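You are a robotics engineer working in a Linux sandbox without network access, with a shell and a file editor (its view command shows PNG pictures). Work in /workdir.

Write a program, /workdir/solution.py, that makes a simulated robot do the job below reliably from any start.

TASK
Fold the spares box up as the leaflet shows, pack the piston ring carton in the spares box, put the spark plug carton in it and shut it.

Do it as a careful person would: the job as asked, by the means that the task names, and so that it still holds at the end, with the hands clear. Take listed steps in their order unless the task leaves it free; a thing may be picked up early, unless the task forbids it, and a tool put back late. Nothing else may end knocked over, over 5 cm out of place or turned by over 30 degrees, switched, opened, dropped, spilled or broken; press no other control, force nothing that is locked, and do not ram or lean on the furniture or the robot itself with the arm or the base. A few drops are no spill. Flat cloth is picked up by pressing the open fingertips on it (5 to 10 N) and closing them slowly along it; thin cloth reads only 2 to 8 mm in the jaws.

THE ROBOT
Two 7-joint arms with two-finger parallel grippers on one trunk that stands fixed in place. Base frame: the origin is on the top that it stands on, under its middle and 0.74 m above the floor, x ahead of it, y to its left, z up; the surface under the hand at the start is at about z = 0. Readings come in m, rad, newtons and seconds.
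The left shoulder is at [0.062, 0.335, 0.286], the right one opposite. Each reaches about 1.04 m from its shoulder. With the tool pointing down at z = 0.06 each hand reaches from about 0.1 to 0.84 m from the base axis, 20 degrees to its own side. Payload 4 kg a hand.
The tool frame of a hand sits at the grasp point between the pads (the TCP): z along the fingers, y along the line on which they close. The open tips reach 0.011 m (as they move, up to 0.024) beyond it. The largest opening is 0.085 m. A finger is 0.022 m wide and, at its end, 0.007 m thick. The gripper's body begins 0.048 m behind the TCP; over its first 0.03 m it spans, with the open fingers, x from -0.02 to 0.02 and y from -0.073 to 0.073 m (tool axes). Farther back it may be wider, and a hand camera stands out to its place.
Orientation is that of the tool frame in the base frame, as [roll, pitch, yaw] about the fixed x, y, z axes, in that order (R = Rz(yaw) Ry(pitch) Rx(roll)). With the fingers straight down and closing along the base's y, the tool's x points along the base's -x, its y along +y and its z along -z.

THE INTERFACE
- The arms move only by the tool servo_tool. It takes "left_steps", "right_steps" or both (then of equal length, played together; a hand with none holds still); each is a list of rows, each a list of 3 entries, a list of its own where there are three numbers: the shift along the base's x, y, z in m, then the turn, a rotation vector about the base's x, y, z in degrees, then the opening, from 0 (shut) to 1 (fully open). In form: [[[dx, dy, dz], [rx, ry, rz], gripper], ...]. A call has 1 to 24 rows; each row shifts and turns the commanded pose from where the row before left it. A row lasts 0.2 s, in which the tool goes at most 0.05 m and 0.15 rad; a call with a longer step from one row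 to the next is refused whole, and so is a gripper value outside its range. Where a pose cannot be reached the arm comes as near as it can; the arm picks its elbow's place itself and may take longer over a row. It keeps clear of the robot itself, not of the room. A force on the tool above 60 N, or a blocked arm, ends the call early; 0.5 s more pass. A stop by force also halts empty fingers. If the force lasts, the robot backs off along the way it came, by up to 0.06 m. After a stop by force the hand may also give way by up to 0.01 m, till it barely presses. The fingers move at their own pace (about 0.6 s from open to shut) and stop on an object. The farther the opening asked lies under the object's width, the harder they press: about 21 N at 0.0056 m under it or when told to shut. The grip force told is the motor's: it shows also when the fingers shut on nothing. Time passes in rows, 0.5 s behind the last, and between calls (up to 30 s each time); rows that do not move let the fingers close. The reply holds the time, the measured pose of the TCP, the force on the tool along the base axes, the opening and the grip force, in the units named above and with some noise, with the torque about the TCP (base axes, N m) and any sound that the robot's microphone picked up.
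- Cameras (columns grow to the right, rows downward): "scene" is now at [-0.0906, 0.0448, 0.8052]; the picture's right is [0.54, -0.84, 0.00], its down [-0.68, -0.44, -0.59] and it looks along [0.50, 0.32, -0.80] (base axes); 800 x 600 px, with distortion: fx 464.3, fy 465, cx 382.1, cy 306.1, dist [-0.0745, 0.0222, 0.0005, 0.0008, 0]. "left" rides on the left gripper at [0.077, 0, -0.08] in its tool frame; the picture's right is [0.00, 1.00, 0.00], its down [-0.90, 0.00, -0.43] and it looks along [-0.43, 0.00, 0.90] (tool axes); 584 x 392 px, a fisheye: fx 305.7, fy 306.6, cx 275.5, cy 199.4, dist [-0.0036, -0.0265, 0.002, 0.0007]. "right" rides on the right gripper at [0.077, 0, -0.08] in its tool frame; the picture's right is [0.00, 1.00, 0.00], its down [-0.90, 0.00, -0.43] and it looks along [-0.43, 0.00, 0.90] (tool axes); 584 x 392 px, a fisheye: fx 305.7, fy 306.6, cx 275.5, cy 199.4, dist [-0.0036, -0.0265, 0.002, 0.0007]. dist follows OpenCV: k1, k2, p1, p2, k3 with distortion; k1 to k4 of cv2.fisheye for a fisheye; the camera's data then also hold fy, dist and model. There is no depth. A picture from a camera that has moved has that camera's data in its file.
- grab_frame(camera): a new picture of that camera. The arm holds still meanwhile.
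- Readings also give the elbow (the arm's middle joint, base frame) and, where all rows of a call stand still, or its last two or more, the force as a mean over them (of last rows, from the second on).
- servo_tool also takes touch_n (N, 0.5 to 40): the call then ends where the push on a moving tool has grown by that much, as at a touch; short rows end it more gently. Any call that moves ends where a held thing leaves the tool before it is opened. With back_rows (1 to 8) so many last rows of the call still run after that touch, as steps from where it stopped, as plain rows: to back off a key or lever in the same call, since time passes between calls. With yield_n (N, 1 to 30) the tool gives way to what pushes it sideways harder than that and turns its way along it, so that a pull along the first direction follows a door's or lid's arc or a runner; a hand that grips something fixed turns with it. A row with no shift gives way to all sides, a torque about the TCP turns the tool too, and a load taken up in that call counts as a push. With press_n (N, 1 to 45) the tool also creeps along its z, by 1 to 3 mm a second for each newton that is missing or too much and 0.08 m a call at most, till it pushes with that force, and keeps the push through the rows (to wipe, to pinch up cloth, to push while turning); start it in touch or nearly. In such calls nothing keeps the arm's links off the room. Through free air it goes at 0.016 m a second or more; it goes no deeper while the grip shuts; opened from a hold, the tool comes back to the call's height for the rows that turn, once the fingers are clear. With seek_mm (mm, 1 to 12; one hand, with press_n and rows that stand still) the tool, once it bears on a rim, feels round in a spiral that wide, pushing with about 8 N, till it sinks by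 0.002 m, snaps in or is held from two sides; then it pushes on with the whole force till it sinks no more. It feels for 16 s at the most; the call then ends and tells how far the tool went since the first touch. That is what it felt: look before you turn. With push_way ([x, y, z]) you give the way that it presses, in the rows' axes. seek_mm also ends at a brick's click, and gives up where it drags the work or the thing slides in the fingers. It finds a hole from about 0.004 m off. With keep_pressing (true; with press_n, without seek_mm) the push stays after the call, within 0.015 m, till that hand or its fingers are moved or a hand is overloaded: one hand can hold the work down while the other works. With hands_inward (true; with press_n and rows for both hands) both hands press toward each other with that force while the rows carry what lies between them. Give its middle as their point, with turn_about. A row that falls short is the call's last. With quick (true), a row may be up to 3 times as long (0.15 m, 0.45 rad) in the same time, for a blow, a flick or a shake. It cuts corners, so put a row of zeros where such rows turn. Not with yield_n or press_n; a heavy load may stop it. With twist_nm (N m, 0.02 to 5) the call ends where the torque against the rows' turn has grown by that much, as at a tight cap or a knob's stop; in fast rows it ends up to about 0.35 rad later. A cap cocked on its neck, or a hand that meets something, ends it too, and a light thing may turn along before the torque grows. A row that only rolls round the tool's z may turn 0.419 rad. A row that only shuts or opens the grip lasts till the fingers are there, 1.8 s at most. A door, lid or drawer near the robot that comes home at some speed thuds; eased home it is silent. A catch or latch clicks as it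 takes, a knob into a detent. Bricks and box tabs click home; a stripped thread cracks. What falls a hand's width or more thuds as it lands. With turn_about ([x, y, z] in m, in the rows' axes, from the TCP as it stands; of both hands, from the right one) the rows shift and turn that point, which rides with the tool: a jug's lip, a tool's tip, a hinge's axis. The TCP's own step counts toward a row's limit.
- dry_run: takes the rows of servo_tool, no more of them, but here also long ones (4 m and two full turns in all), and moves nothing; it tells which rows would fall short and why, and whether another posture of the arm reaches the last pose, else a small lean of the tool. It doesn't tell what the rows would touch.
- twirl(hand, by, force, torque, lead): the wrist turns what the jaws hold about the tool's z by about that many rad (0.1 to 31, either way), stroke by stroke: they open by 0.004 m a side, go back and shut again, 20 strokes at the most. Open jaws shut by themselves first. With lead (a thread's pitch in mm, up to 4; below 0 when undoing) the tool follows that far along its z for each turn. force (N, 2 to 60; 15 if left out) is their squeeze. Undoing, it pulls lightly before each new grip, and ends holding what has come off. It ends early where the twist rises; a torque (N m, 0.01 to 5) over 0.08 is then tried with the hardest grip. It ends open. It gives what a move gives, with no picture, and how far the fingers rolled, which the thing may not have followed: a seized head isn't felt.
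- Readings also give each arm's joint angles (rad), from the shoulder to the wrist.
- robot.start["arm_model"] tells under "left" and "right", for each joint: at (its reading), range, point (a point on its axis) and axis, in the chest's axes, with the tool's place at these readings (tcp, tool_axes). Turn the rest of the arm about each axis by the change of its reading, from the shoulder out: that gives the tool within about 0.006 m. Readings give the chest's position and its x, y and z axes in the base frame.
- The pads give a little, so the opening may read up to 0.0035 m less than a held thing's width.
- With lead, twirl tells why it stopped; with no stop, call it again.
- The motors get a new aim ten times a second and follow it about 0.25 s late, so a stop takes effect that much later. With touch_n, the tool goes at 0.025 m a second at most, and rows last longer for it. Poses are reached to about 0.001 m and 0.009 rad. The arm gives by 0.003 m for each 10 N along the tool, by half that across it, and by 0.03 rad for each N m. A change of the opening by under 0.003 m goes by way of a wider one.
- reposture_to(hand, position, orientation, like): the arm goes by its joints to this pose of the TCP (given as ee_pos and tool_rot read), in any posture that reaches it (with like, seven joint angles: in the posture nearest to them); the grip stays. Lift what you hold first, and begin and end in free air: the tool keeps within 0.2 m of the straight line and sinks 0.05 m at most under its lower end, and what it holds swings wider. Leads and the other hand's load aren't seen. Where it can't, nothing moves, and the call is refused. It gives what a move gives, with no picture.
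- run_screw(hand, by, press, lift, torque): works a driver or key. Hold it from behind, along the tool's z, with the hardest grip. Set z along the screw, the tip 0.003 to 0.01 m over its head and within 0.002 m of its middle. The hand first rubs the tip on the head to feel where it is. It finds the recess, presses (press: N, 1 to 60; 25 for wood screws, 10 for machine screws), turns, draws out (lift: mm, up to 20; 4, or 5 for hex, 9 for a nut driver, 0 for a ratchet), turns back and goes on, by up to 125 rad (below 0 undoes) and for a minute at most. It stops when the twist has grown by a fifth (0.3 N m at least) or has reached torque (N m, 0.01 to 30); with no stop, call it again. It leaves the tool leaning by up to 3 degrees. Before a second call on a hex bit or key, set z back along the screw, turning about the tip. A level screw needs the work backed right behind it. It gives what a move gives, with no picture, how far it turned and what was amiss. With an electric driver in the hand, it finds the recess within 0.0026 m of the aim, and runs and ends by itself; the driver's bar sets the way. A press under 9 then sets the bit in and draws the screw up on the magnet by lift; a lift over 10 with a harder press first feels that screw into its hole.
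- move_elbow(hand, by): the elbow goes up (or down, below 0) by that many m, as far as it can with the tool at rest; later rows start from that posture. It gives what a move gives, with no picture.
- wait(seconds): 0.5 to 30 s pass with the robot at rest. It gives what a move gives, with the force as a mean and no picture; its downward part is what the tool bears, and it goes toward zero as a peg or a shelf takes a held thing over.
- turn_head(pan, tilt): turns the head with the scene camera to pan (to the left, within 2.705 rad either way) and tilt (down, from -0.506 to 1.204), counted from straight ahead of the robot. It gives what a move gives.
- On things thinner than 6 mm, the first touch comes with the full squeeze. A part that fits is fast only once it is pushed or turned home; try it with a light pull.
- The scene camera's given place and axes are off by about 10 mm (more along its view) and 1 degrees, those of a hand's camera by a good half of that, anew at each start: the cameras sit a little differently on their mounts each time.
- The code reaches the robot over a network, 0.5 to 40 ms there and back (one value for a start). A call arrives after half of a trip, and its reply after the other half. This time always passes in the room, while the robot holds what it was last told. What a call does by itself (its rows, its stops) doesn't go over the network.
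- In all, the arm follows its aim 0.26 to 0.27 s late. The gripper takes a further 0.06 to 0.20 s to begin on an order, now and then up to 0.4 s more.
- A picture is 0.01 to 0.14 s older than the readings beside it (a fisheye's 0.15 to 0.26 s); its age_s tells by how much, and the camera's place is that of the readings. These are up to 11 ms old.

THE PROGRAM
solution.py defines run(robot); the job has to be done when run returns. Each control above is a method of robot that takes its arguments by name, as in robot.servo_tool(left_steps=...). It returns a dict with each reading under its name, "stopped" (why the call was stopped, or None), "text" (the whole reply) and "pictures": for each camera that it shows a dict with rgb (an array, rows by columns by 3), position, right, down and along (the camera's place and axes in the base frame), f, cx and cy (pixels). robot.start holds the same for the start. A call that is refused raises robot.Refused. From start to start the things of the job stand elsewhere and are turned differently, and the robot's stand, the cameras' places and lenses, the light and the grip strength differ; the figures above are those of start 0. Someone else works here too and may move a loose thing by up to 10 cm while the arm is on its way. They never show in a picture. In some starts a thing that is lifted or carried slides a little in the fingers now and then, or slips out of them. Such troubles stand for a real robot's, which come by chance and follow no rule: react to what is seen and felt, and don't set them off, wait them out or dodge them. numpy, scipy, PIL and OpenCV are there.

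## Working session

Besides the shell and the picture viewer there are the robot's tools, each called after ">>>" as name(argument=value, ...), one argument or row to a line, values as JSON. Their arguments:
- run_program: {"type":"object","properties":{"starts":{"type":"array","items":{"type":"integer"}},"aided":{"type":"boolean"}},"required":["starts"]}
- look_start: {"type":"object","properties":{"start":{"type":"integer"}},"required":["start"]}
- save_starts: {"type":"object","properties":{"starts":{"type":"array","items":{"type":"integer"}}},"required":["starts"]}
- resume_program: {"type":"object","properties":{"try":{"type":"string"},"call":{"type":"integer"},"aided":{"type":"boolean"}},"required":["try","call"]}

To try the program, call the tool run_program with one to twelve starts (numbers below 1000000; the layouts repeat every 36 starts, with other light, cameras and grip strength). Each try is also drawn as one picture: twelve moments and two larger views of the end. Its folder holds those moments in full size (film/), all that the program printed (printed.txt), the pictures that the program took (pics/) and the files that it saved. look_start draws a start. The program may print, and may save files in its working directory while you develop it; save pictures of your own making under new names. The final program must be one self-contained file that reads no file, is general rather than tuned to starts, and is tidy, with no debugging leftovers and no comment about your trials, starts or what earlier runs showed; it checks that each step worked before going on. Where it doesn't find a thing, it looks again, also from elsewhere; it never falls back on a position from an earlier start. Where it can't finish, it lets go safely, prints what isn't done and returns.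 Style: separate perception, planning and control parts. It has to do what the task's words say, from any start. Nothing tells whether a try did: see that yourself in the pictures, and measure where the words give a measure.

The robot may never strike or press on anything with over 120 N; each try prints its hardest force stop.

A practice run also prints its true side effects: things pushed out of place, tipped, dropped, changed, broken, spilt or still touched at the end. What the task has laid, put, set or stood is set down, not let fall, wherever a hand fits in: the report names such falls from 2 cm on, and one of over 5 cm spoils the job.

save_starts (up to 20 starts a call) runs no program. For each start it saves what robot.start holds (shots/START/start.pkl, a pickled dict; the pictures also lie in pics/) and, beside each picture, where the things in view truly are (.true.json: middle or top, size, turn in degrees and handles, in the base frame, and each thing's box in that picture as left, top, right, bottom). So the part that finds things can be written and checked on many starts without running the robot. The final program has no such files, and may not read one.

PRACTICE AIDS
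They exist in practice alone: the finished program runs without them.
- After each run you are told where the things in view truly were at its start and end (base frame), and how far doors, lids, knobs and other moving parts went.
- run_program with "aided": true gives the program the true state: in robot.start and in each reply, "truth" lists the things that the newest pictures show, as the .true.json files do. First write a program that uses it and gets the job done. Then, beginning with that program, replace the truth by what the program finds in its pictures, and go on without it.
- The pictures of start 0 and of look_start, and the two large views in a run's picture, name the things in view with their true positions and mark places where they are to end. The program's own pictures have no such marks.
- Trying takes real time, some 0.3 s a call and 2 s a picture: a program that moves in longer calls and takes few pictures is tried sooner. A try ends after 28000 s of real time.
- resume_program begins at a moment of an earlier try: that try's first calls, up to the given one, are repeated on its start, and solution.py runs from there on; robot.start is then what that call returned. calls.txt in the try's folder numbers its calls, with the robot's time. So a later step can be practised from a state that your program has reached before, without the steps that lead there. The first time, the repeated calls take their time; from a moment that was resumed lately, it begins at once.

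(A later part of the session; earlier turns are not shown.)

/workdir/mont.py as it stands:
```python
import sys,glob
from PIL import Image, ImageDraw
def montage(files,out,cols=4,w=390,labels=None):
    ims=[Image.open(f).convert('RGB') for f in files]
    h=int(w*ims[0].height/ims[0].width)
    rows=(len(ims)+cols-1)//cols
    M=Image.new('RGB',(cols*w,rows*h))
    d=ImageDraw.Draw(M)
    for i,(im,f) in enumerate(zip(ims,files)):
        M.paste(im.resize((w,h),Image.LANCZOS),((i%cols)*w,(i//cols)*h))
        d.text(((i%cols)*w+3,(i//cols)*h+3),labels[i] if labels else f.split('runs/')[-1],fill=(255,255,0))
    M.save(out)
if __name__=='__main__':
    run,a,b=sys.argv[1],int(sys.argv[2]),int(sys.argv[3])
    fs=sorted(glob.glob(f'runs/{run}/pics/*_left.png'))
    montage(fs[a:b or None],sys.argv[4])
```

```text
truly, parts that move: spares box right side turns from 90 (shut) to 0 (open) degrees: -0 at the start, -0 to 142 on the way, 89.4 at the end; spares box right back ear turns from 90 (shut) to 0 (open) degrees: 0 at the start, -16.4 to 166.2 on the way, 89.4 at the end; spares box right front ear turns from 90 (shut) to 0 (open) degrees: -0 at the start, -16.4 to 166.3 on the way, 89.6 at the end; spares box left front ear turns from 90 (shut) to 0 (open) degrees: -0 at the start, -27.9 to 167.7 on the way, 89.6 at the end; spares box back wall turns from 90 (shut) to 0 (open) degrees: -0 at the start, -0.1 to 90.5 on the way, 87.4 at the end; spares box right lid wing turns from 90 (shut) to 0 (open) degrees: 0 at the start, 0 to 149.8 on the way, 88.3 at the end; spares box front wall turns from 90 (shut) to 0 (open) degrees: -0 at the start, -0.1 to 91 on the way, 89.5 at the end; spares box wall top turns from 90 (shut) to 0 (open) degrees: -0 at the start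, -0 to 98 on the way, 81.1 at the end
The spares box is folded, packed and shut.

start 1125: the program ran to its end; ended at 703 s after 311 calls; force stops 0; side effects: none; picture: runs/071_start1125/film.png
truly, at the start (base frame, m): spares box middle [0.368, 0.335, 0.002], turned 69.0 degrees; piston ring carton middle [0.627, 0.042, 0.009], turned 23.0 degrees; spares box inside top [0.367, 0.336, 0.003], turned 69.0 degrees; spark plug carton middle [0.512, 0.129, 0.011], turned 132.0 degrees; bottle cap middle [0.587, -0.615, 0.194], turned 135.0 degrees; solvent bottle middle [0.587, -0.615, 0.099], turned 135.0 degrees; spares box right side middle [0.408, 0.44, 0.002], turned to 0.0 degrees (shut 90.0, open 0.0); spares box right front ear middle [0.499, 0.405, 0.002], turned to -0.0 degrees (shut 90.0, open 0.0); spares box right back ear middle [0.318, 0.475, 0.002], turned to 0.0 degrees (shut 90.0, open 0.0); wash pan middle [0.75, -0.453, 0.051], turned 135.0 degrees; spares box front wall middle [0.459, 0.301, 0.002], turned to -0.0 degrees (shut 90.0, open 0.0); spares box wall top middle [0.486, 0.291, 0.002], turned to -0.0 degrees (shut 90.0, open 0.0); spares box inner wall middle [0.513, 0.28, 0.002], turned to -0.0 degrees (shut 90.0, open 0.0); spares box right lid wing middle [0.224, 0.498, 0.002], turned to 0.0 degrees (shut 90.0, open 0.0); spares box back wall middle [0.277, 0.37, 0.002], turned to -0.0 degrees (shut 90.0, open 0.0); spares box lid middle [0.191, 0.403, 0.002], turned to 0.0 degrees (shut 90.0, open 0.0)
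truly, at the end (base frame, m): spares box middle [0.514, 0.223, 0.002], turned 45.0 degrees; pebble middle [0.52, -0.042, 0.002], turned -175.0 degrees; sweet wrapper middle [0.514, -0.065, 0.0], its own corners [[0.527, -0.048, 0.0], [0.492, -0.067, 0.0], [0.5, -0.082, 0.0], [0.535, -0.064, 0.0]], 100% lying open; spares box back wall middle [0.463, 0.274, 0.027], turned to 87.5 degrees (shut 90.0, open 0.0); spares box left back ear middle [0.424, 0.23, 0.027], turned to 89.5 degrees (shut 90.0, open 0.0); spares box lid middle [0.509, 0.228, 0.053], turned to 91.8 degrees (shut 90.0, open 0.0); spares box wall top middle [0.562, 0.174, 0.053], turned to 81.1 degrees (shut 90.0, open 0.0); fallen leaf middle [0.785, -0.036, 0.002], turned 18.0 degrees; spares box left lid wing middle [0.453, 0.168, 0.034], turned to 90.6 degrees (shut 90.0, open 0.0); spares box front wall middle [0.564, 0.171, 0.027], turned to 89.5 degrees (shut 90.0, open 0.0); spares box inner wall middle [0.559, 0.176, 0.028], turned to 98.0 degrees (shut 90.0, open 0.0); spares box lid flap middle [0.556, 0.18, 0.033], turned to 87.8 degrees (shut 90.0, open 0.0); spares box left side middle [0.452, 0.162, 0.027], turned to 89.2 degrees (shut 90.0, open 0.0); spares box right lid wing middle [0.57, 0.283, 0.034], turned to 89.6 degrees (shut 90.0, open 0.0); fallen leaf middle [0.768, 0.073, 0.002], turned 100.0 degrees; spares box right side middle [0.576, 0.283, 0.027], turned to 89.4 degrees (shut 90.0, open 0.0)
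truly, parts that move: spares box right side turns from 90 (shut) to 0 (open) degrees: 0 at the start, 0 to 145.3 on the way, 89.4 at the end; spares box right front ear turns from 90 (shut) to 0 (open) degrees: -0 at the start, -25.2 to 167.7 on the way, 89.6 at the end; spares box right back ear turns from 90 (shut) to 0 (open) degrees: 0 at the start, -25.1 to 167.8 on the way, 89.4 at the end; spares box front wall turns from 90 (shut) to 0 (open) degrees: -0 at the start, -0.1 to 90.6 on the way, 89.5 at the end; spares box wall top turns from 90 (shut) to 0 (open) degrees: -0 at the start, -0 to 97.7 on the way, 81.1 at the end; spares box inner wall turns from 90 (shut) to 0 (open) degrees: -0 at the start, -0.7 to 109.2 on the way, 98 at the end; spares box right lid wing turns from 90 (shut) to 0 (open) degrees: 0 at the start, 0 to 152.2 on the way, 89.6 at the end; spares box back wall turns from 90 (shut) to 0 (open) degrees: -0 at the start, -0.1 to 90.5 on the way, 87.5 at the end
The spares box is folded, packed and shut.

start 1126: the program ran to its end; ended at 707 s after 307 calls; force stops 0; side effects: none; picture: runs/071_start1126/film.png
truly, at the start (base frame, m): spares box middle [0.38, 0.341, 0.002], turned 33.0 degrees; piston ring carton middle [0.579, 0.265, 0.009], turned 12.0 degrees; spares box inside top [0.379, 0.342, 0.003], turned 33.0 degrees; spark plug carton middle [0.516, 0.059, 0.011], turned -25.0 degrees; box leaflet middle [0.228, 0.025, 0.133], turned 131.0 degrees; spares box right back ear middle [0.422, 0.483, 0.002], turned to 0.0 degrees (shut 90.0, open 0.0); spares box right lid wing middle [0.361, 0.557, 0.002], turned to 0.0 degrees (shut 90.0, open 0.0); spares box right side middle [0.474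, 0.401, 0.002], turned to -0.0 degrees (shut 90.0, open 0.0); pebble middle [0.52, -0.042, 0.002], turned -175.0 degrees; sweet wrapper middle [0.514, -0.065, 0.0], its own corners [[0.527, -0.048, 0.0], [0.492, -0.067, 0.0], [0.5, -0.082, 0.0], [0.535, -0.064, 0.0]], 100% lying open; spares box back wall middle [0.327, 0.423, 0.002], turned to -0.0 degrees (shut 90.0, open 0.0); spares box left front ear middle [0.338, 0.198, 0.002], turned to -0.0 degrees (shut 90.0, open 0.0); spares box lid middle [0.278, 0.5, 0.002], turned to -0.0 degrees (shut 90.0, open 0.0); spares box inner wall middle [0.463, 0.211, 0.002], turned to -0.0 degrees (shut 90.0, open 0.0); spares box wall top middle [0.448, 0.235, 0.002], turned to -0.0 degrees (shut 90.0, open 0.0); spares box lid flap middle [0.23, 0.574, 0.002], turned to 0.0 degrees (shut 90.0, open 0.0)
truly, at the end (base frame, m): spares box middle [0.518, 0.225, 0.002], turned 45.0 degrees; pebble middle [0.52, -0.042, 0.002], turned -175.0 degrees; sweet wrapper middle [0.514, -0.065, 0.0], its own corners [[0.527, -0.048, 0.0], [0.492, -0.067, 0.0], [0.5, -0.082, 0.0], [0.535, -0.064, 0.0]], 100% lying open; spares box back wall middle [0.466, 0.276, 0.027], turned to 87.5 degrees (shut 90.0, open 0.0); spares box lid middle [0.513, 0.23, 0.053], turned to 91.8 degrees (shut 90.0, open 0.0); spares box left back ear middle [0.428, 0.232, 0.027], turned to 89.4 degrees (shut 90.0, open 0.0); spares box wall top middle [0.566, 0.177, 0.053], turned to 80.8 degrees (shut 90.0, open 0.0); fallen leaf middle [0.785, -0.036, 0.002], turned 18.0 degrees; spares box left lid wing middle [0.457, 0.17, 0.034], turned to 91.6 degrees (shut 90.0, open 0.0); spares box front wall middle [0.569, 0.174, 0.027], turned to 89.5 degrees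 (shut 90.0, open 0.0); spares box right lid wing middle [0.573, 0.286, 0.034], turned to 89.1 degrees (shut 90.0, open 0.0); spares box left side middle [0.456, 0.164, 0.027], turned to 89.2 degrees (shut 90.0, open 0.0); spares box inner wall middle [0.563, 0.179, 0.028], turned to 98.3 degrees (shut 90.0, open 0.0); spares box lid flap middle [0.56, 0.183, 0.033], turned to 87.8 degrees (shut 90.0, open 0.0); fallen leaf middle [0.768, 0.073, 0.002], turned 100.0 degrees; spares box right side middle [0.579, 0.286, 0.027], turned to 89.9 degrees (shut 90.0, open 0.0)
truly, parts that move: spares box right back ear turns from 90 (shut) to 0 (open) degrees: 0 at the start, -20.4 to 165.9 on the way, 89.4 at the end; spares box right lid wing turns from 90 (shut) to 0 (open) degrees: 0 at the start, 0 to 151.2 on the way, 89.1 at the end; spares box right side turns from 90 (shut) to 0 (open) degrees: -0 at the start, -0 to 143.5 on the way, 89.9 at the end; spares box back wall turns from 90 (shut) to 0 (open) degrees: -0 at the start, -0.1 to 90.5 on the way, 87.5 at the end; spares box left front ear turns from 90 (shut) to 0 (open) degrees: -0 at the start, -26.7 to 167.8 on the way, 89.6 at the end; spares box lid turns from 90 (shut) to 0 (open) degrees: -0 at the start, -1.2 to 91.8 on the way, 91.8 at the end; spares box inner wall turns from 90 (shut) to 0 (open) degrees: -0 at the start, -1.1 to 108.8 on the way, 98.3 at the end; spares box wall top turns from 90 (shut) to 0 (open) degrees: -0 at the start, -0.4 to 97.7 on the way, 80.8 at the end
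The spares box is folded, packed and shut.

start 1127: the program ran to its end; ended at 738 s after 321 calls; force stops 0; side effects: none; picture: runs/071_start1127/film.png
truly, at the start (base frame, m): spares box middle [0.341, 0.308, 0.002], turned 45.0 degrees; piston ring carton middle [0.548, 0.176, 0.009], turned -33.0 degrees; spares box inside top [0.34, 0.309, 0.003], turned 45.0 degrees; spark plug carton middle [0.621, 0.118, 0.011], turned 23.0 degrees; box leaflet middle [0.204, 0.076, 0.133], turned 139.0 degrees; spares box right back ear middle [0.353, 0.456, 0.002], turned to 0.0 degrees (shut 90.0, open 0.0); spares box left front ear middle [0.33, 0.16, 0.002], turned to -0.0 degrees (shut 90.0, open 0.0); spares box right side middle [0.421, 0.387, 0.002], turned to -0.0 degrees (shut 90.0, open 0.0); spares box right lid wing middle [0.279, 0.516, 0.002], turned to 0.0 degrees (shut 90.0, open 0.0); spares box inner wall middle [0.45, 0.198, 0.002], turned to -0.0 degrees (shut 90.0, open 0.0); spares box wall top middle [0.43, 0.218, 0.002], turned to -0.0 degrees (shut 90.0, open 0.0); pebble middle [0.52, -0.042, 0.002], turned -175.0 degrees; spares box front wall middle [0.409, 0.239, 0.002], turned to -0.0 degrees (shut 90.0, open 0.0); sweet wrapper middle [0.514, -0.065, 0.0], its own corners [[0.527, -0.048, 0.0], [0.492, -0.067, 0.0], [0.5, -0.082, 0.0], [0.535, -0.064, 0.0]], 100% lying open; spares box left side middle [0.261, 0.229, 0.002], turned to -0.0 degrees (shut 90.0, open 0.0); spares box right front ear middle [0.489, 0.317, 0.002], turned to -0.0 degrees (shut 90.0, open 0.0)
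truly, at the end (base frame, m): spares box inside top [0.513, 0.226, 0.003], turned 45.0 degrees; pebble middle [0.52, -0.042, 0.002], turned -175.0 degrees; sweet wrapper middle [0.514, -0.065, 0.0], its own corners [[0.527, -0.048, 0.0], [0.492, -0.067, 0.0], [0.5, -0.082, 0.0], [0.535, -0.064, 0.0]], 100% lying open; spares box back wall middle [0.463, 0.276, 0.027], turned to 87.5 degrees (shut 90.0, open 0.0); spares box lid middle [0.509, 0.23, 0.053], turned to 92.0 degrees (shut 90.0, open 0.0); spares box left back ear middle [0.424, 0.232, 0.027], turned to 89.5 degrees (shut 90.0, open 0.0); spares box wall top middle [0.562, 0.176, 0.053], turned to 81.2 degrees (shut 90.0, open 0.0); spares box left lid wing middle [0.453, 0.17, 0.034], turned to 90.5 degrees (shut 90.0, open 0.0); fallen leaf middle [0.785, -0.036, 0.002], turned 18.0 degrees; spares box front wall middle [0.565, 0.174, 0.027], turned to 89.5 degrees (shut 90.0, open 0.0); spares box left side middle [0.453, 0.164, 0.027], turned to 89.2 degrees (shut 90.0, open 0.0); spares box right lid wing middle [0.57, 0.286, 0.034], turned to 88.7 degrees (shut 90.0, open 0.0); spares box inner wall middle [0.56, 0.179, 0.028], turned to 97.9 degrees (shut 90.0, open 0.0); spares box lid flap middle [0.557, 0.182, 0.033], turned to 87.6 degrees (shut 90.0, open 0.0); fallen leaf middle [0.768, 0.073, 0.002], turned 100.0 degrees; spares box right side middle [0.576, 0.286, 0.027], turned to 89.4 degrees (shut 90.0, open 0.0)
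truly, parts that move: spares box right back ear turns from 90 (shut) to 0 (open) degrees: 0 at the start, -23.6 to 169.4 on the way, 89.4 at the end; spares box left front ear turns from 90 (shut) to 0 (open) degrees: -0 at the start, -22.6 to 168 on the way, 89.6 at the end; spares box right side turns from 90 (shut) to 0 (open) degrees: -0 at the start, -0 to 144.7 on the way, 89.4 at the end; spares box right lid wing turns from 90 (shut) to 0 (open) degrees: 0 at the start, 0 to 150.6 on the way, 88.7 at the end; spares box inner wall turns from 90 (shut) to 0 (open) degrees: -0 at the start, -0.9 to 108.7 on the way, 97.9 at the end; spares box wall top turns from 90 (shut) to 0 (open) degrees: -0 at the start, -0 to 97.7 on the way, 81.2 at the end; spares box front wall turns from 90 (shut) to 0 (open) degrees: -0 at the start, -0 to 90.9 on the way, 89.5 at the end; spares box left side turns from 90 (shut) to 0 (open) degrees: -0 at the start, -0 to 144.3 on the way, 89.2 at the end
The spares box is folded, packed and shut.

start 1128: the program ran to its end; ended at 728 s after 319 calls; force stops 0; side effects: none; picture: runs/071_start1128/film.png
truly, at the start (base frame, m): spares box middle [0.346, 0.395, 0.002], turned 24.0 degrees; piston ring carton middle [0.661, 0.21, 0.009], turned 112.0 degrees; spares box inside top [0.345, 0.397, 0.003], turned 24.0 degrees; spark plug carton middle [0.546, 0.095, 0.011], turned 163.0 degrees; box leaflet middle [0.209, 0.063, 0.133], turned 127.0 degrees; sweet wrapper middle [0.514, 0.006, 0.0], its own corners [[0.527, 0.023, 0.0], [0.492, 0.004, 0.0], [0.5, -0.012, 0.0], [0.535, 0.007, 0.0]], 100% lying open; pebble middle [0.52, 0.029, 0.002], turned -175.0 degrees; spares box right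 lid wing middle [0.362, 0.612, 0.002], turned to 0.0 degrees (shut 90.0, open 0.0); spares box right back ear middle [0.41, 0.529, 0.002], turned to 0.0 degrees (shut 90.0, open 0.0); spares box lid middle [0.27, 0.569, 0.002], turned to -0.0 degrees (shut 90.0, open 0.0); spares box right side middle [0.449, 0.44, 0.002], turned to -0.0 degrees (shut 90.0, open 0.0); spares box back wall middle [0.307, 0.485, 0.002], turned to -0.0 degrees (shut 90.0, open 0.0); spares box lid flap middle [0.235, 0.649, 0.002], turned to 0.0 degrees (shut 90.0, open 0.0); spares box inner wall middle [0.407, 0.254, 0.002], turned to -0.0 degrees (shut 90.0, open 0.0); spares box left front ear middle [0.282, 0.261, 0.002], turned to -0.0 degrees (shut 90.0, open 0.0); spares box wall top middle [0.396, 0.28, 0.002], turned to -0.0 degrees (shut 90.0, open 0.0)
truly, at the end (base frame, m): spares box inside top [0.513, 0.225, 0.003], turned 45.0 degrees; sweet wrapper middle [0.514, 0.006, 0.0], its own corners [[0.527, 0.023, 0.0], [0.492, 0.004, 0.0], [0.5, -0.012, 0.0], [0.535, 0.007, 0.0]], 100% lying open; pebble middle [0.52, 0.029, 0.002], turned -175.0 degrees; spares box back wall middle [0.463, 0.275, 0.027], turned to 87.5 degrees (shut 90.0, open 0.0); spares box lid middle [0.509, 0.229, 0.053], turned to 92.3 degrees (shut 90.0, open 0.0); spares box wall top middle [0.562, 0.175, 0.053], turned to 80.8 degrees (shut 90.0, open 0.0); spares box left lid wing middle [0.453, 0.169, 0.034], turned to 90.2 degrees (shut 90.0, open 0.0); spares box front wall middle [0.565, 0.172, 0.027], turned to 89.5 degrees (shut 90.0, open 0.0); spares box left side middle [0.452, 0.163, 0.027], turned to 89.3 degrees (shut 90.0, open 0.0); spares box right lid wing middle [0.57, 0.284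, 0.034], turned to 89.3 degrees (shut 90.0, open 0.0); spares box inner wall middle [0.56, 0.177, 0.028], turned to 98.3 degrees (shut 90.0, open 0.0); spares box lid flap middle [0.557, 0.181, 0.032], turned to 87.4 degrees (shut 90.0, open 0.0); fallen leaf middle [0.785, 0.035, 0.002], turned 18.0 degrees; spares box right side middle [0.576, 0.284, 0.027], turned to 89.6 degrees (shut 90.0, open 0.0); fallen leaf middle [0.768, 0.144, 0.002], turned 100.0 degrees; box leaflet middle [0.209, 0.063, 0.133], turned 127.0 degrees
truly, parts that move: spares box right lid wing turns from 90 (shut) to 0 (open) degrees: 0 at the start, 0 to 151.8 on the way, 89.3 at the end; spares box right back ear turns from 90 (shut) to 0 (open) degrees: 0 at the start, -20.3 to 169.5 on the way, 89.4 at the end; spares box lid turns from 90 (shut) to 0 (open) degrees: -0 at the start, -0.4 to 92.3 on the way, 92.3 at the end; spares box right side turns from 90 (shut) to 0 (open) degrees: -0 at the start, -0 to 143.5 on the way, 89.6 at the end; spares box back wall turns from 90 (shut) to 0 (open) degrees: -0 at the start, -0.3 to 90.5 on the way, 87.5 at the end; spares box lid flap turns from 90 (shut) to 0 (open) degrees: 0 at the start, 0 to 108.3 on the way, 87.4 at the end; spares box inner wall turns from 90 (shut) to 0 (open) degrees: -0 at the start, -0.3 to 109.1 on the way, 98.3 at the end; spares box left front ear turns from 90 (shut) to 0 (open) degrees: -0 at the start, -25.9 to 165.5 on the way, 89.6 at the end
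The spares box is folded, packed and shut.

start 1131: the program ran to its end; ended at 743 s after 319 calls; force stops 0; side effects: none; picture: runs/071_start1131/film.png
truly, at the start (base frame, m): spares box middle [0.319, 0.389, 0.002], turned 42.0 degrees; piston ring carton middle [0.645, 0.213, 0.009], turned -167.0 degrees; spares box inside top [0.318, 0.39, 0.003], turned 42.0 degrees; spark plug carton middle [0.624, 0.113, 0.011], turned -34.0 degrees; bottle cap middle [0.587, -0.544, 0.194], turned 135.0 degrees; solvent bottle middle [0.587, -0.544, 0.099], turned 135.0 degrees; spares box right side middle [0.403, 0.463, 0.002], turned to -0.0 degrees (shut 90.0, open 0.0); spares box right back ear middle [0.338, 0.535, 0.002], turned to 0.0 degrees (shut 90.0, open 0.0); spares box right front ear middle [0.467, 0.39, 0.002], turned to -0.0 degrees (shut 90.0, open 0.0); wash pan middle [0.75, -0.382, 0.051], turned 135.0 degrees; spares box back wall middle [0.254, 0.462, 0.002], turned to -0.0 degrees (shut 90.0, open 0.0); spares box front wall middle [0.383, 0.316, 0.002], turned to -0.0 degrees (shut 90.0, open 0.0); spares box wall top middle [0.402, 0.294, 0.002], turned to -0.0 degrees (shut 90.0, open 0.0); spares box right lid wing middle [0.267, 0.6, 0.002], turned to 0.0 degrees (shut 90.0, open 0.0); spares box inner wall middle [0.421, 0.273, 0.002], turned to -0.0 degrees (shut 90.0, open 0.0); spares box lid middle [0.193, 0.53, 0.002], turned to 0.0 degrees (shut 90.0, open 0.0)
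truly, at the end (base frame, m): spares box middle [0.514, 0.224, 0.002], turned 45.0 degrees; spares box inside top [0.513, 0.225, 0.003], turned 45.0 degrees; sweet wrapper middle [0.514, 0.006, 0.0], its own corners [[0.527, 0.023, 0.0], [0.492, 0.004, 0.0], [0.5, -0.012, 0.0], [0.535, 0.007, 0.0]], 100% lying open; pebble middle [0.52, 0.029, 0.002], turned -175.0 degrees; spares box back wall middle [0.463, 0.275, 0.027], turned to 87.5 degrees (shut 90.0, open 0.0); spares box lid middle [0.509, 0.229, 0.053], turned to 92.2 degrees (shut 90.0, open 0.0); spares box wall top middle [0.563, 0.175, 0.053], turned to 80.7 degrees (shut 90.0, open 0.0); spares box left lid wing middle [0.453, 0.169, 0.034], turned to 90.7 degrees (shut 90.0, open 0.0); spares box front wall middle [0.565, 0.173, 0.027], turned to 89.5 degrees (shut 90.0, open 0.0); spares box left side middle [0.453, 0.162, 0.027], turned to 89.2 degrees (shut 90.0, open 0.0); spares box right lid wing middle [0.57, 0.285, 0.034], turned to 88.9 degrees (shut 90.0, open 0.0); spares box inner wall middle [0.56, 0.178, 0.028], turned to 98.4 degrees (shut 90.0, open 0.0); spares box lid flap middle [0.557, 0.181, 0.032], turned to 87.5 degrees (shut 90.0, open 0.0); fallen leaf middle [0.785, 0.035, 0.002], turned 18.0 degrees; spares box right side middle [0.576, 0.285, 0.027], turned to 89.2 degrees (shut 90.0, open 0.0); spares box right front ear middle [0.603, 0.216, 0.027], turned to 89.6 degrees (shut 90.0, open 0.0)
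truly, parts that move: spares box right side turns from 90 (shut) to 0 (open) degrees: -0 at the start, -0 to 146.6 on the way, 89.2 at the end; spares box right back ear turns from 90 (shut) to 0 (open) degrees: 0 at the start, -27.9 to 171.9 on the way, 89.4 at the end; spares box right front ear turns from 90 (shut) to 0 (open) degrees: -0 at the start, -27.9 to 166.8 on the way, 89.6 at the end; spares box back wall turns from 90 (shut) to 0 (open) degrees: -0 at the start, -0.1 to 90.5 on the way, 87.5 at the end; spares box front wall turns from 90 (shut) to 0 (open) degrees: -0 at the start, -0 to 90.6 on the way, 89.5 at the end; spares box wall top turns from 90 (shut) to 0 (open) degrees: -0 at the start, -0 to 97 on the way, 80.7 at the end; spares box right lid wing turns from 90 (shut) to 0 (open) degrees: 0 at the start, 0 to 151.2 on the way, 88.9 at the end; spares box inner wall turns from 90 (shut) to 0 (open) degrees: -0 at the start, -0.2 to 109 on the way, 98.4 at the end
The spares box is folded, packed and shut.

start 1156: the program ran to its end; ended at 1162 s after 490 calls; force stops 0; side effects: none; picture: runs/071_start1156/film.png
truly, at the start (base frame, m): spares box middle [0.061, -0.174, 0.002], turned 179.0 degrees; piston ring carton middle [0.118, 0.08, 0.009], turned 126.0 degrees; spares box inside top [0.061, -0.176, 0.003], turned 179.0 degrees; spark plug carton middle [0.044, 0.241, 0.011], turned -25.0 degrees; idle screw middle [0.433, -0.502, 0.079], turned to 180.0 degrees (shut 0.0, open 540.0); pilot jet middle [0.445, -0.465, 0.083], turned -70.0 degrees; throttle lever middle [0.42, -0.493, 0.047], turned to -0.0 degrees (shut 0.0, open 75.0); choke knob middle [0.398, -0.468, 0.054], slid to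 0.0 (shut 0.0, open 0.013); box leaflet middle [0.351, 0.041, 0.133], turned -101.0 degrees; float bowl middle [0.522, -0.646, 0.02], turned -48.0 degrees; fallen leaf middle [0.434, -0.702, 0.001], turned -120.0 degrees; stripped carburettor middle [0.443, -0.458, 0.046], turned -70.0 degrees; float pin middle [0.503, -0.574, 0.001], turned -37.0 degrees; fallen leaf middle [0.502, -0.739, 0.001], turned -95.0 degrees; jet needle middle [0.52, -0.539, 0.001], turned -44.0 degrees; throttle slide middle [0.622, -0.238, 0.018], turned -108.0 degrees
truly, at the end (base frame, m): spares box middle [0.596, 0.304, 0.002], turned 45.0 degrees; spares box inside top [0.595, 0.305, 0.003], turned 45.0 degrees; box leaflet middle [0.354, 0.039, 0.133], turned -100.0 degrees; idle screw middle [0.433, -0.502, 0.079], turned to 180.0 degrees (shut 0.0, open 540.0); stripped carburettor middle [0.443, -0.458, 0.046], turned -70.0 degrees; choke knob middle [0.398, -0.468, 0.054], slid to 0.0 (shut 0.0, open 0.013); twin float middle [0.504, -0.351, 0.009], turned -67.0 degrees; throttle lever middle [0.42, -0.493, 0.047], turned to -0.0 degrees (shut 0.0, open 75.0); diaphragm cover middle [0.564, -0.341, 0.009], turned -80.0 degrees; plunger nut middle [0.478, -0.314, 0.006], turned -125.0 degrees; spares box left lid wing middle [0.536, 0.249, 0.033], turned to 90.6 degrees (shut 90.0, open 0.0); slide spring middle [0.559, -0.288, 0.008], turned 17.0 degrees; spares box left side middle [0.535, 0.243, 0.027], turned to 89.5 degrees (shut 90.0, open 0.0); main jet middle [0.528, -0.269, 0.004], turned 4.0 degrees; printed wrapper middle [0.542, -0.287, 0.0], its own corners [[0.388, -0.261, 0.006], [0.511, -0.44, 0.0], [0.696, -0.313, 0.004], [0.573, -0.134, 0.007]], 100% lying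 open; fallen leaf middle [0.623, -0.337, 0.002], turned -115.0 degrees
truly, parts that move: idle screw turns from 0 (shut) to 540 (open) degrees: 180 at the start, 180 to 180 on the way, 180 at the end; throttle lever turns from 0 (shut) to 75 (open) degrees: -0 at the start, -0 to -0 on the way, -0 at the end; choke knob slides from 0 (shut) to 13 (open) mm: 0 at the start, 0 to 0 on the way, 0 at the end; spares box left front ear turns from 90 (shut) to 0 (open) degrees: -0 at the start, -27 to 168.1 on the way, 89.6 at the end; spares box left side turns from 90 (shut) to 0 (open) degrees: -0 at the start, -0 to 145.9 on the way, 89.5 at the end; spares box left back ear turns from 90 (shut) to 0 (open) degrees: 0 at the start, -26.9 to 167.7 on the way, 89.4 at the end; spares box left lid wing turns from 90 (shut) to 0 (open) degrees: 0 at the start, 0 to 154.7 on the way, 90.6 at the end; spares box back wall turns from 90 (shut) to 0 (open) degrees: -0 at the start, -0.1 to 90.5 on the way, 87.5 at the end
The spares box is folded, packed and shut.
```

```bash
cd /workdir; python3 mont.py 071_start1120 -12 0 /tmp/m1120.png; tail -32 runs/071_start1120/calls.txt | tr '\n' ';'; cat src/e_plan.py
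```

```text
370 905.7 s servo_tool;371 905.7 s grab_frame;372 906.9 s servo_tool;373 908.5 s servo_tool;374 912.6 s servo_tool;375 914.4 s servo_tool;376 915.3 s servo_tool;377 919.1 s servo_tool;378 924.2 s servo_tool;379 932.8 s wait;380 934.9 s servo_tool;381 935.6 s servo_tool;382 939.0 s servo_tool;383 944.0 s servo_tool;384 944.0 s grab_frame;385 951.7 s servo_tool;386 955.8 s servo_tool;387 955.8 s grab_frame;388 957.6 s servo_tool;389 961.0 s servo_tool;390 962.5 s servo_tool;391 967.5 s servo_tool;392 967.5 s grab_frame;393 971.4 s servo_tool;394 973.1 s servo_tool;395 974.5 s servo_tool;396 979.0 s servo_tool;397 979.1 s grab_frame;398 984.0 s servo_tool;399 984.0 s grab_frame;400 985.3 s servo_tool;401 986.6 s servo_tool;# ========================================================================================= planning

# The box is folded where both arms reach every edge of it with an upright hand; for the lid it is
# drawn further along, away from the left shoulder.
TRAY_PLACE = Frame(rot_z(-45) @ (0.105, 0.525, 0), -45)
LID_PLACE = TRAY_PLACE.moved(0.095)
PARKING, BEYOND = TRAY_PLACE.world([(0.29, 0, 0), (0.06, 0.5, 0)])
# A blank that lies between the robot's posts is first nudged out to where it has room to turn.
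TURNING_PLACE = Frame((0.52, 0.15), 30)
OPEN_TABLE = 0.24                               # the x from which a hand is clear of those posts
EASY_REACH = 0.70                               # from shoulder to wrist
EASY_RISE = 80                                  # of the upper arm; a steeper one swings round
HIGH_WAY = 0.32                                 # clear of all that stands on the table
FRONT_LINE = -0.018                             # v at which the right hand works on the front wall
FINGER_ROOM = 0.008                             # between a carton and each open pad

TRIES = 4                                       # at any one step

RIGHT_READY = tip_pose(TRAY_PLACE, (0.345, -0.13, 0.15), attitude(45, -90, 15))
RIGHT_AWAY = tip_pose(TRAY_PLACE, (0.515, -0.42, 0.32), attitude(45))

# A lookout gives u and v of the point looked at, the hand's distance and the side of its camera.
BLANK_LOOKOUTS = ((-0.05, 0, 0.24, 150), (-0.05, 0, 0.24, 90), (0.06, 0, 0.2, 0))
TABLE_LOOKOUTS = ((0.165, 0, 0.24, 0), (0.315, 0, 0.24, 0), (0.42, 0, 0.24, 45), (0.2, 0.1, 0.24, 90),
                  (0, 0.05, 0.24, 90), (-0.15, 0.05, 0.24, 90))
NEAR_LOOKOUTS = ((-0.1, -0.35, 0.24, 90), (0.1, -0.5, 0.24, 90))
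BEYOND_LOOKOUTS = ((0.22, 0.4, 0.3, 0), (0.05, 0.42, 0.3, 0), (-0.05, 0.42, 0.3, 170))

Fold = namedtuple("Fold", "panel crease outward length overfold seconds sink")

# Card keeps a little over half of a fold, and more when the fold is held: hence the overfolds.
FAR_SIDE = Fold("far side", (0, SIDE), 90, WALL, 147, 8, 0.004)
NEAR_SIDE = Fold("near side", (0, -SIDE), -90, WALL, 147, 8, 0.004)
FAR_WING = Fold("far wing", (-0.2, LID_SIDE), 90, WING, 155, 8, 0)
NEAR_WING = Fold("near wing", (-0.2, -LID_SIDE), -90, WING, 157, 8, 0)
# The flap is creased less, so that it springs against the front wall and keeps the lid shut.
LID_FLAP = Fold("flap", (-0.2557, 0), 180, FLAP, 108, 1, 0)
HALF_ROLLED = {"front wall": 50, "wall top": 54, "inner wall": 52}      # sprung back, with the tabs out
LID_AJAR = {"back wall": 88, "lid": 78, "flap": 85}
# Straight stretches of the flat blank's rim, on its far half: u, v and the outward direction.
PUSH_SPOTS = (*((u, 0.1365, 90) for u in (0.09, 0.045, 0, -0.045, -0.09)), (-0.2, 0.1255, 90),
              (-0.24, 0.104, 158), (LID_END, 0.045, 180), (LID_END, 0.015, 180))


def high_way(_place):
    """The clearance for a hand that crosses things which have not been measured."""
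    return HIGH_WAY


def clearance_over(shapes, least=0.05, most=HIGH_WAY, margin=0.018):
    """How high the fingertips have to pass over any of these shapes, as a function of the place."""
    rim = np.vstack([shape.rim_points() for shape in shapes])

    def clearance(place):
        beyond = np.maximum(np.linalg.norm(rim[:, :2] - place[:2], axis=1) - 0.07, 0)
        return np.clip((rim[:, 2] + margin - beyond).max(), least, most)

    return clearance


def viewpoint(frame, u, v, distance, side):
    """The left hand's pose at a lookout, leaning no more than the arm's ease asks."""
    target, camera = frame.world((u, v, 0)), frame.yaw + side
    if target[0] < OPEN_TABLE and abs(target[1]) < 0.42:        # stay before the posts and look back
        target[0], camera = OPEN_TABLE, (side - 90) / 2
    toward = azimuth_of(SHOULDERS[LEFT] - target)
    attitudes = [attitude(camera, toward, lean) for lean in sorted(range(-36, 41, 2), key=abs)]
    poses = [Pose(target - R[:, 2] * distance, R, 0.0) for R in attitudes]
    return min(poses, key=lambda pose: max(0, wrist_distance(LEFT, pose) + 0.02 - EASY_REACH)
               + max(0, upper_arm_rise(LEFT, pose) - EASY_RISE) / 100)


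def box_lookouts(boxes, panels):
    """From where to look at these panels: the best place first, then others."""
    u = -0.14 if {"lid", "far wing", "near wing", "flap"} & set(panels) else 0
    distance = max(0.21, *(box.height() + 0.06 for box in boxes))
    return ((u, -0.02, distance, 90), (u - 0.04, 0, distance + 0.03, 45),
            (u + 0.04, 0.03, distance + 0.03, 120), (u, 0, distance + 0.03, 0))


def holding_attitude(frame, spot, left_elbow):
    """For the right hand: lean away from the far edge, within reach and clear of the left arm."""
    upper_arm = np.linspace(SHOULDERS[LEFT], left_elbow, 20)

    def strain(R):
        pose = tip_pose(frame, (*spot, 0.02), R)
        room = np.linalg.norm(upper_arm - wrist_of(pose), axis=1).min()
        return max(0, wrist_distance(RIGHT, pose) - EASY_REACH) + max(0, 0.18 - room)

    return min((attitude(90, toward, lean) for lean in range(21, 42, 2) for toward in (-80, -95, -65, -50, -40, -30)
                if lean * np.sin(np.radians(-toward)) > 20), key=strain)


def front_point(wall, bend, along=INNER_WALL):
    """A point of the inner wall, with the front wall raised by `wall` and the inner wall bent on."""
    way = heading(0)
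    return (vec(FRONT, FRONT_LINE, CARD / 2) + WALL * slope(way, wall)
            + WALL_TOP * slope(way, wall + bend / 2) + along * slope(way, wall + bend))


def lid_point(wall, lid, along, outside=CARD / 2):
    """A point of the lid's middle line, with the back wall and the lid folded by these angles."""
    way = heading(180)
    return (vec(BACK, 0, CARD / 2) + WALL * slope(way, wall) + along * slope(way, wall + lid)
            + outside * slope(way, wall + lid - 90))


def lies_awkwardly(box):
    return not box.frame.near(TRAY_PLACE, 0.42, 75)


def working_room(box):
    """The outlines on the table that the blank and the fingers round it will sweep over."""
    fingers = [(0.222, FRONT_LINE + v, 0) for v in (-0.015, 0.015)] + [*product((-0.13, 0.13), (-0.16, 0.16), [0])]
    stops = [box.frame, TURNING_PLACE, TRAY_PLACE] if lies_awkwardly(box) else [box.frame, TRAY_PLACE]
    passed = [box.changed(place).outline() for start, end in zip(stops, stops[1:])
              for place in route(start, end, LID_END, 5)]
    passed.append(np.vstack([Box(TRAY_PLACE).outline(), TRAY_PLACE.world(fingers)[:, :2]]))
    return [hull(np.vstack(pair)) for pair in zip(passed, passed[1:])]


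def gap_to(room, outline):
    return min(gap_between(outline, part) for part in room)


def finger_path(points, way, camera):
    """Poses that take the left fingertip along `points`, leaning roughly the `way` it pushes.

    Two more at either end bring it in from over the open table.  None if the hand has no room.
    """
    above = [points[0] + UP * 0.07, points[-1] + UP * 0.07]
    outside = [vec(max(x, OPEN_TABLE), y, z) for x, y, z in above]
    for lean, aside, turn in product((12, 25, 40), (0, 30, -30, 60, -60), (0, 180, 90, -90)):
        R = attitude(camera + turn, way + aside, lean)
        path = [touch_pose(Frame((0, 0), 0), point, R, -UP)
                for point in (outside[0], above[0], *points, above[1], outside[1])]
        if R[2, 0] > -0.35 and all(leeway(pose) > 0.008 and abs(twist_of(LEFT, pose)) < 145 for pose in path):
            return path
    return None


def pushed(frame, spot, way, count):
    """The places that the flat blank passes, as a finger pushes it along `way` at `spot`."""
    middle, spread = -0.06, 0.14                # of the friction under it
    arm = spot * (1, 1, 0) - (middle, 0, 0)
    curvature = np.cross(arm, way)[2] / spread ** 2
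    step = 0.012 / norm(way + curvature * np.cross(UP, arm))
    places = [frame]
    for _ in range(count):
        places.append(places[-1].moved(middle).moved(*step * way[:2], np.degrees(step * curvature)).moved(-middle))
    return places


def best_nudge(frame, way_out, passed_over):
    """The push at an edge that brings the flat blank furthest along `way_out`: its path and its outcome.

    So many of the best spots are `passed_over`.
    """
    def corners(place):
        return footprint(place.moved(-0.06), 0.46, 0.2)

    def shortfall(nudge):
        off = np.linalg.norm(wanted - corners(nudge[-1][-1]), axis=2).mean(axis=1)
        return (1.3 * off - progress).min()

    wanted = np.array([corners(place) for place in way_out])
    progress = np.linalg.norm(wanted - wanted[0], axis=2).mean(axis=1)
    nudges = [(vec(u, side * v, -0.001), heading(side * outward)) for u, v, outward in PUSH_SPOTS for side in (1, -1)]
    nudges = [(spot, outward, pushed(frame, spot, rot_z(slant) @ -outward, count))
              for (spot, outward), slant, count in product(nudges, (0, 18, -18), (3, 6, 9))]
    usable = set()
    for spot, outward, places in sorted(nudges, key=shortfall):
        way = frame.yaw + azimuth_of(-outward)
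        path = finger_path([frame.world(spot + 0.025 * outward)] + [place.world(spot) for place in places], way, way)
        if path:
            usable.add(tuple(spot))
        if len(usable) > passed_over:
            return path, places[-1]
    raise Unfinished("the blank lies where no hand can get at it")


def leaflet_grip(place, opening=0.0, clear=0.0):
    """The left jaws on the board's upper edge; the hand leans along that edge to spare its wrist."""
    square = attitude(-90, 0, Leaflet.LEAN)
    R = square @ rot_y(40)
    return tip_pose(place, Leaflet.TOP + 0.024 * square[:, 2] - clear * R[:, 2], R)._replace(opening=opening)


def leaflet_stand(box, clutter):
    """A bare place beyond the working room, where the leaflet can stand for the while."""
    def drawback(place):
        return np.mean(np.minimum(clutter(footprint(place, Leaflet.DEPTH + 0.05, Leaflet.WIDTH + 0.05)), 0.4) ** 4)

    room = working_room(box)
    places = [TRAY_PLACE.moved(*spot) for spot in product(
        np.arange(0.03, 0.14, 0.01), np.arange(0.46, 0.56, 0.01), (160, 165, 170))]
    places = [place for place in places
              if gap_to(room, Leaflet(place).outline()) > 0.1 and leeway(leaflet_grip(place)) > 0.03]
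    if not places:
        raise Unfinished("there is no room to set the leaflet aside")
    return min(places, key=drawback)


def way_to_clear(box, leaflet):
    """How far along its v the box has to go, to leave room for the leaflet."""
    return next(distance for distance in np.arange(0, 1, 0.01)
                if gap_between(box.changed(box.frame.moved(0, distance)).outline(), leaflet.outline()) > 0.025)


def grip_outline(carton, place):
    """The room that the open fingers take on both sides of a carton."""
    return footprint(place, 0.03, carton.size[1] + 2 * (FINGER_ROOM + 0.014))


def carton_grip(carton, place, floor, opening):
    """The left hand upright over a carton that lies on `floor`, closing across its width."""
    outward = azimuth_of(place.origin - SHOULDERS[LEFT])
    R = attitude(outward + wrap(place.yaw - outward, 180))
    tips = floor + carton.size[2] - 0.013
    return Pose(place.origin + UP * (tips + tip_reach(carton.size[1])), R, opening)


def grip_leeway(carton, place):
    return min(leeway(carton_grip(carton, place, height, FULL_OPENING)) for height in (0, 0.07))


def floor_under(place, box):
    return CARD if np.abs(box.frame.local(place.origin)).max() < SIDE else 0.0


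def roomy_place(carton, box, cartons):
    """The nearest place to which a carton can slide, so that the hand gets at it and fits round it."""
    start = cartons[carton]
    hindrances = [(polygon, 0.006) for polygon in box.walls()]
    hindrances += [(carton_outline(other, place), -0.006) for other, place in cartons.items() if other != carton]

    def room(place):
        return min([0.25 * grip_leeway(carton, place)]
                   + [gap_between(grip_outline(carton, place), outline) - wanted for outline, wanted in hindrances])

    def reachable(place):
        return all(gap_between(carton_outline(carton, place), outline)
                   > min(0, gap_between(carton_outline(carton, start), outline)) for outline, _ in hindrances)

    if room(start) > 0:
        return start
    distances = np.linspace(0.1, 1, 10) * (0.05 + 1.4 * max(0, -grip_leeway(carton, start)))
    places = [place for way in range(0, 360, 30) for place in takewhile(
        reachable, (start.moved(*distance * heading(way)[:2]) for distance in distances))]
    return max(places, key=lambda place: min(room(place), 0.006) - 0.1 * norm(place.origin - start.origin),
               default=start)


def cartons_in_the_way(box, cartons):
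    room = working_room(box)
    return [carton for carton, place in cartons.items() if gap_to(room, carton_outline(carton, place)) < 0.006]


def parking_place(carton, box, cartons, clutter):
    """A bare spot beside the working room, where the left hand can leave a carton and fetch it again."""
    room = working_room(box)
    others = [(carton_outline(other, place), grip_outline(other, place))
              for other, place in cartons.items() if other != carton]

    def free(place):
        body, grip = carton_outline(carton, place), grip_outline(carton, place)
        return (gap_to(room, body) > 0.015 and TRAY_PLACE.local(body)[:, 1].max() < 0.1
                and wrist_distance(LEFT, carton_grip(carton, place, 0, 0)) < EASY_REACH + 0.015
                and all(min(gap_between(body, other_body), gap_between(grip, other_body),
                            gap_between(body, other_grip)) > 0.012 for other_body, other_grip in others))

    def drawback(place):
        busy = max(np.percentile(clutter(outline), 99.5)
                   for outline in (carton_outline(carton, place, 0.005), grip_outline(carton, place)))
        return max(busy, 0.08) + 0.3 * norm(place.origin - PARKING)

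    places = [TRAY_PLACE.moved(*spot) for spot in product(
        np.arange(0.2, 0.44, 0.01), np.arange(-0.12, 0.09, 0.01), (0, 45, 90, 135))]
    places = list(filter(free, places))
    if not places:
        raise Unfinished(f"there is no room to set the {carton.name} aside")
    return min(places, key=drawback)


def is_tucked_in(box):
    """Whether the lid is so far down that its flap has to be behind the front wall."""
    return box.angles["back wall"] + box.angles["lid"] > 157


def is_shut(box):
    return box.angles["back wall"] > 78 and box.angles["back wall"] + box.angles["lid"] > 175


def lies_inside(carton, place, box):
    """In the box, and clear of where the wings and the flap come down."""
    u, v, _ = box.frame.local(carton_outline(carton, place)).T
    return u.min() > BACK and u.max() < 0.054 and np.abs(v).max() < 0.077
```

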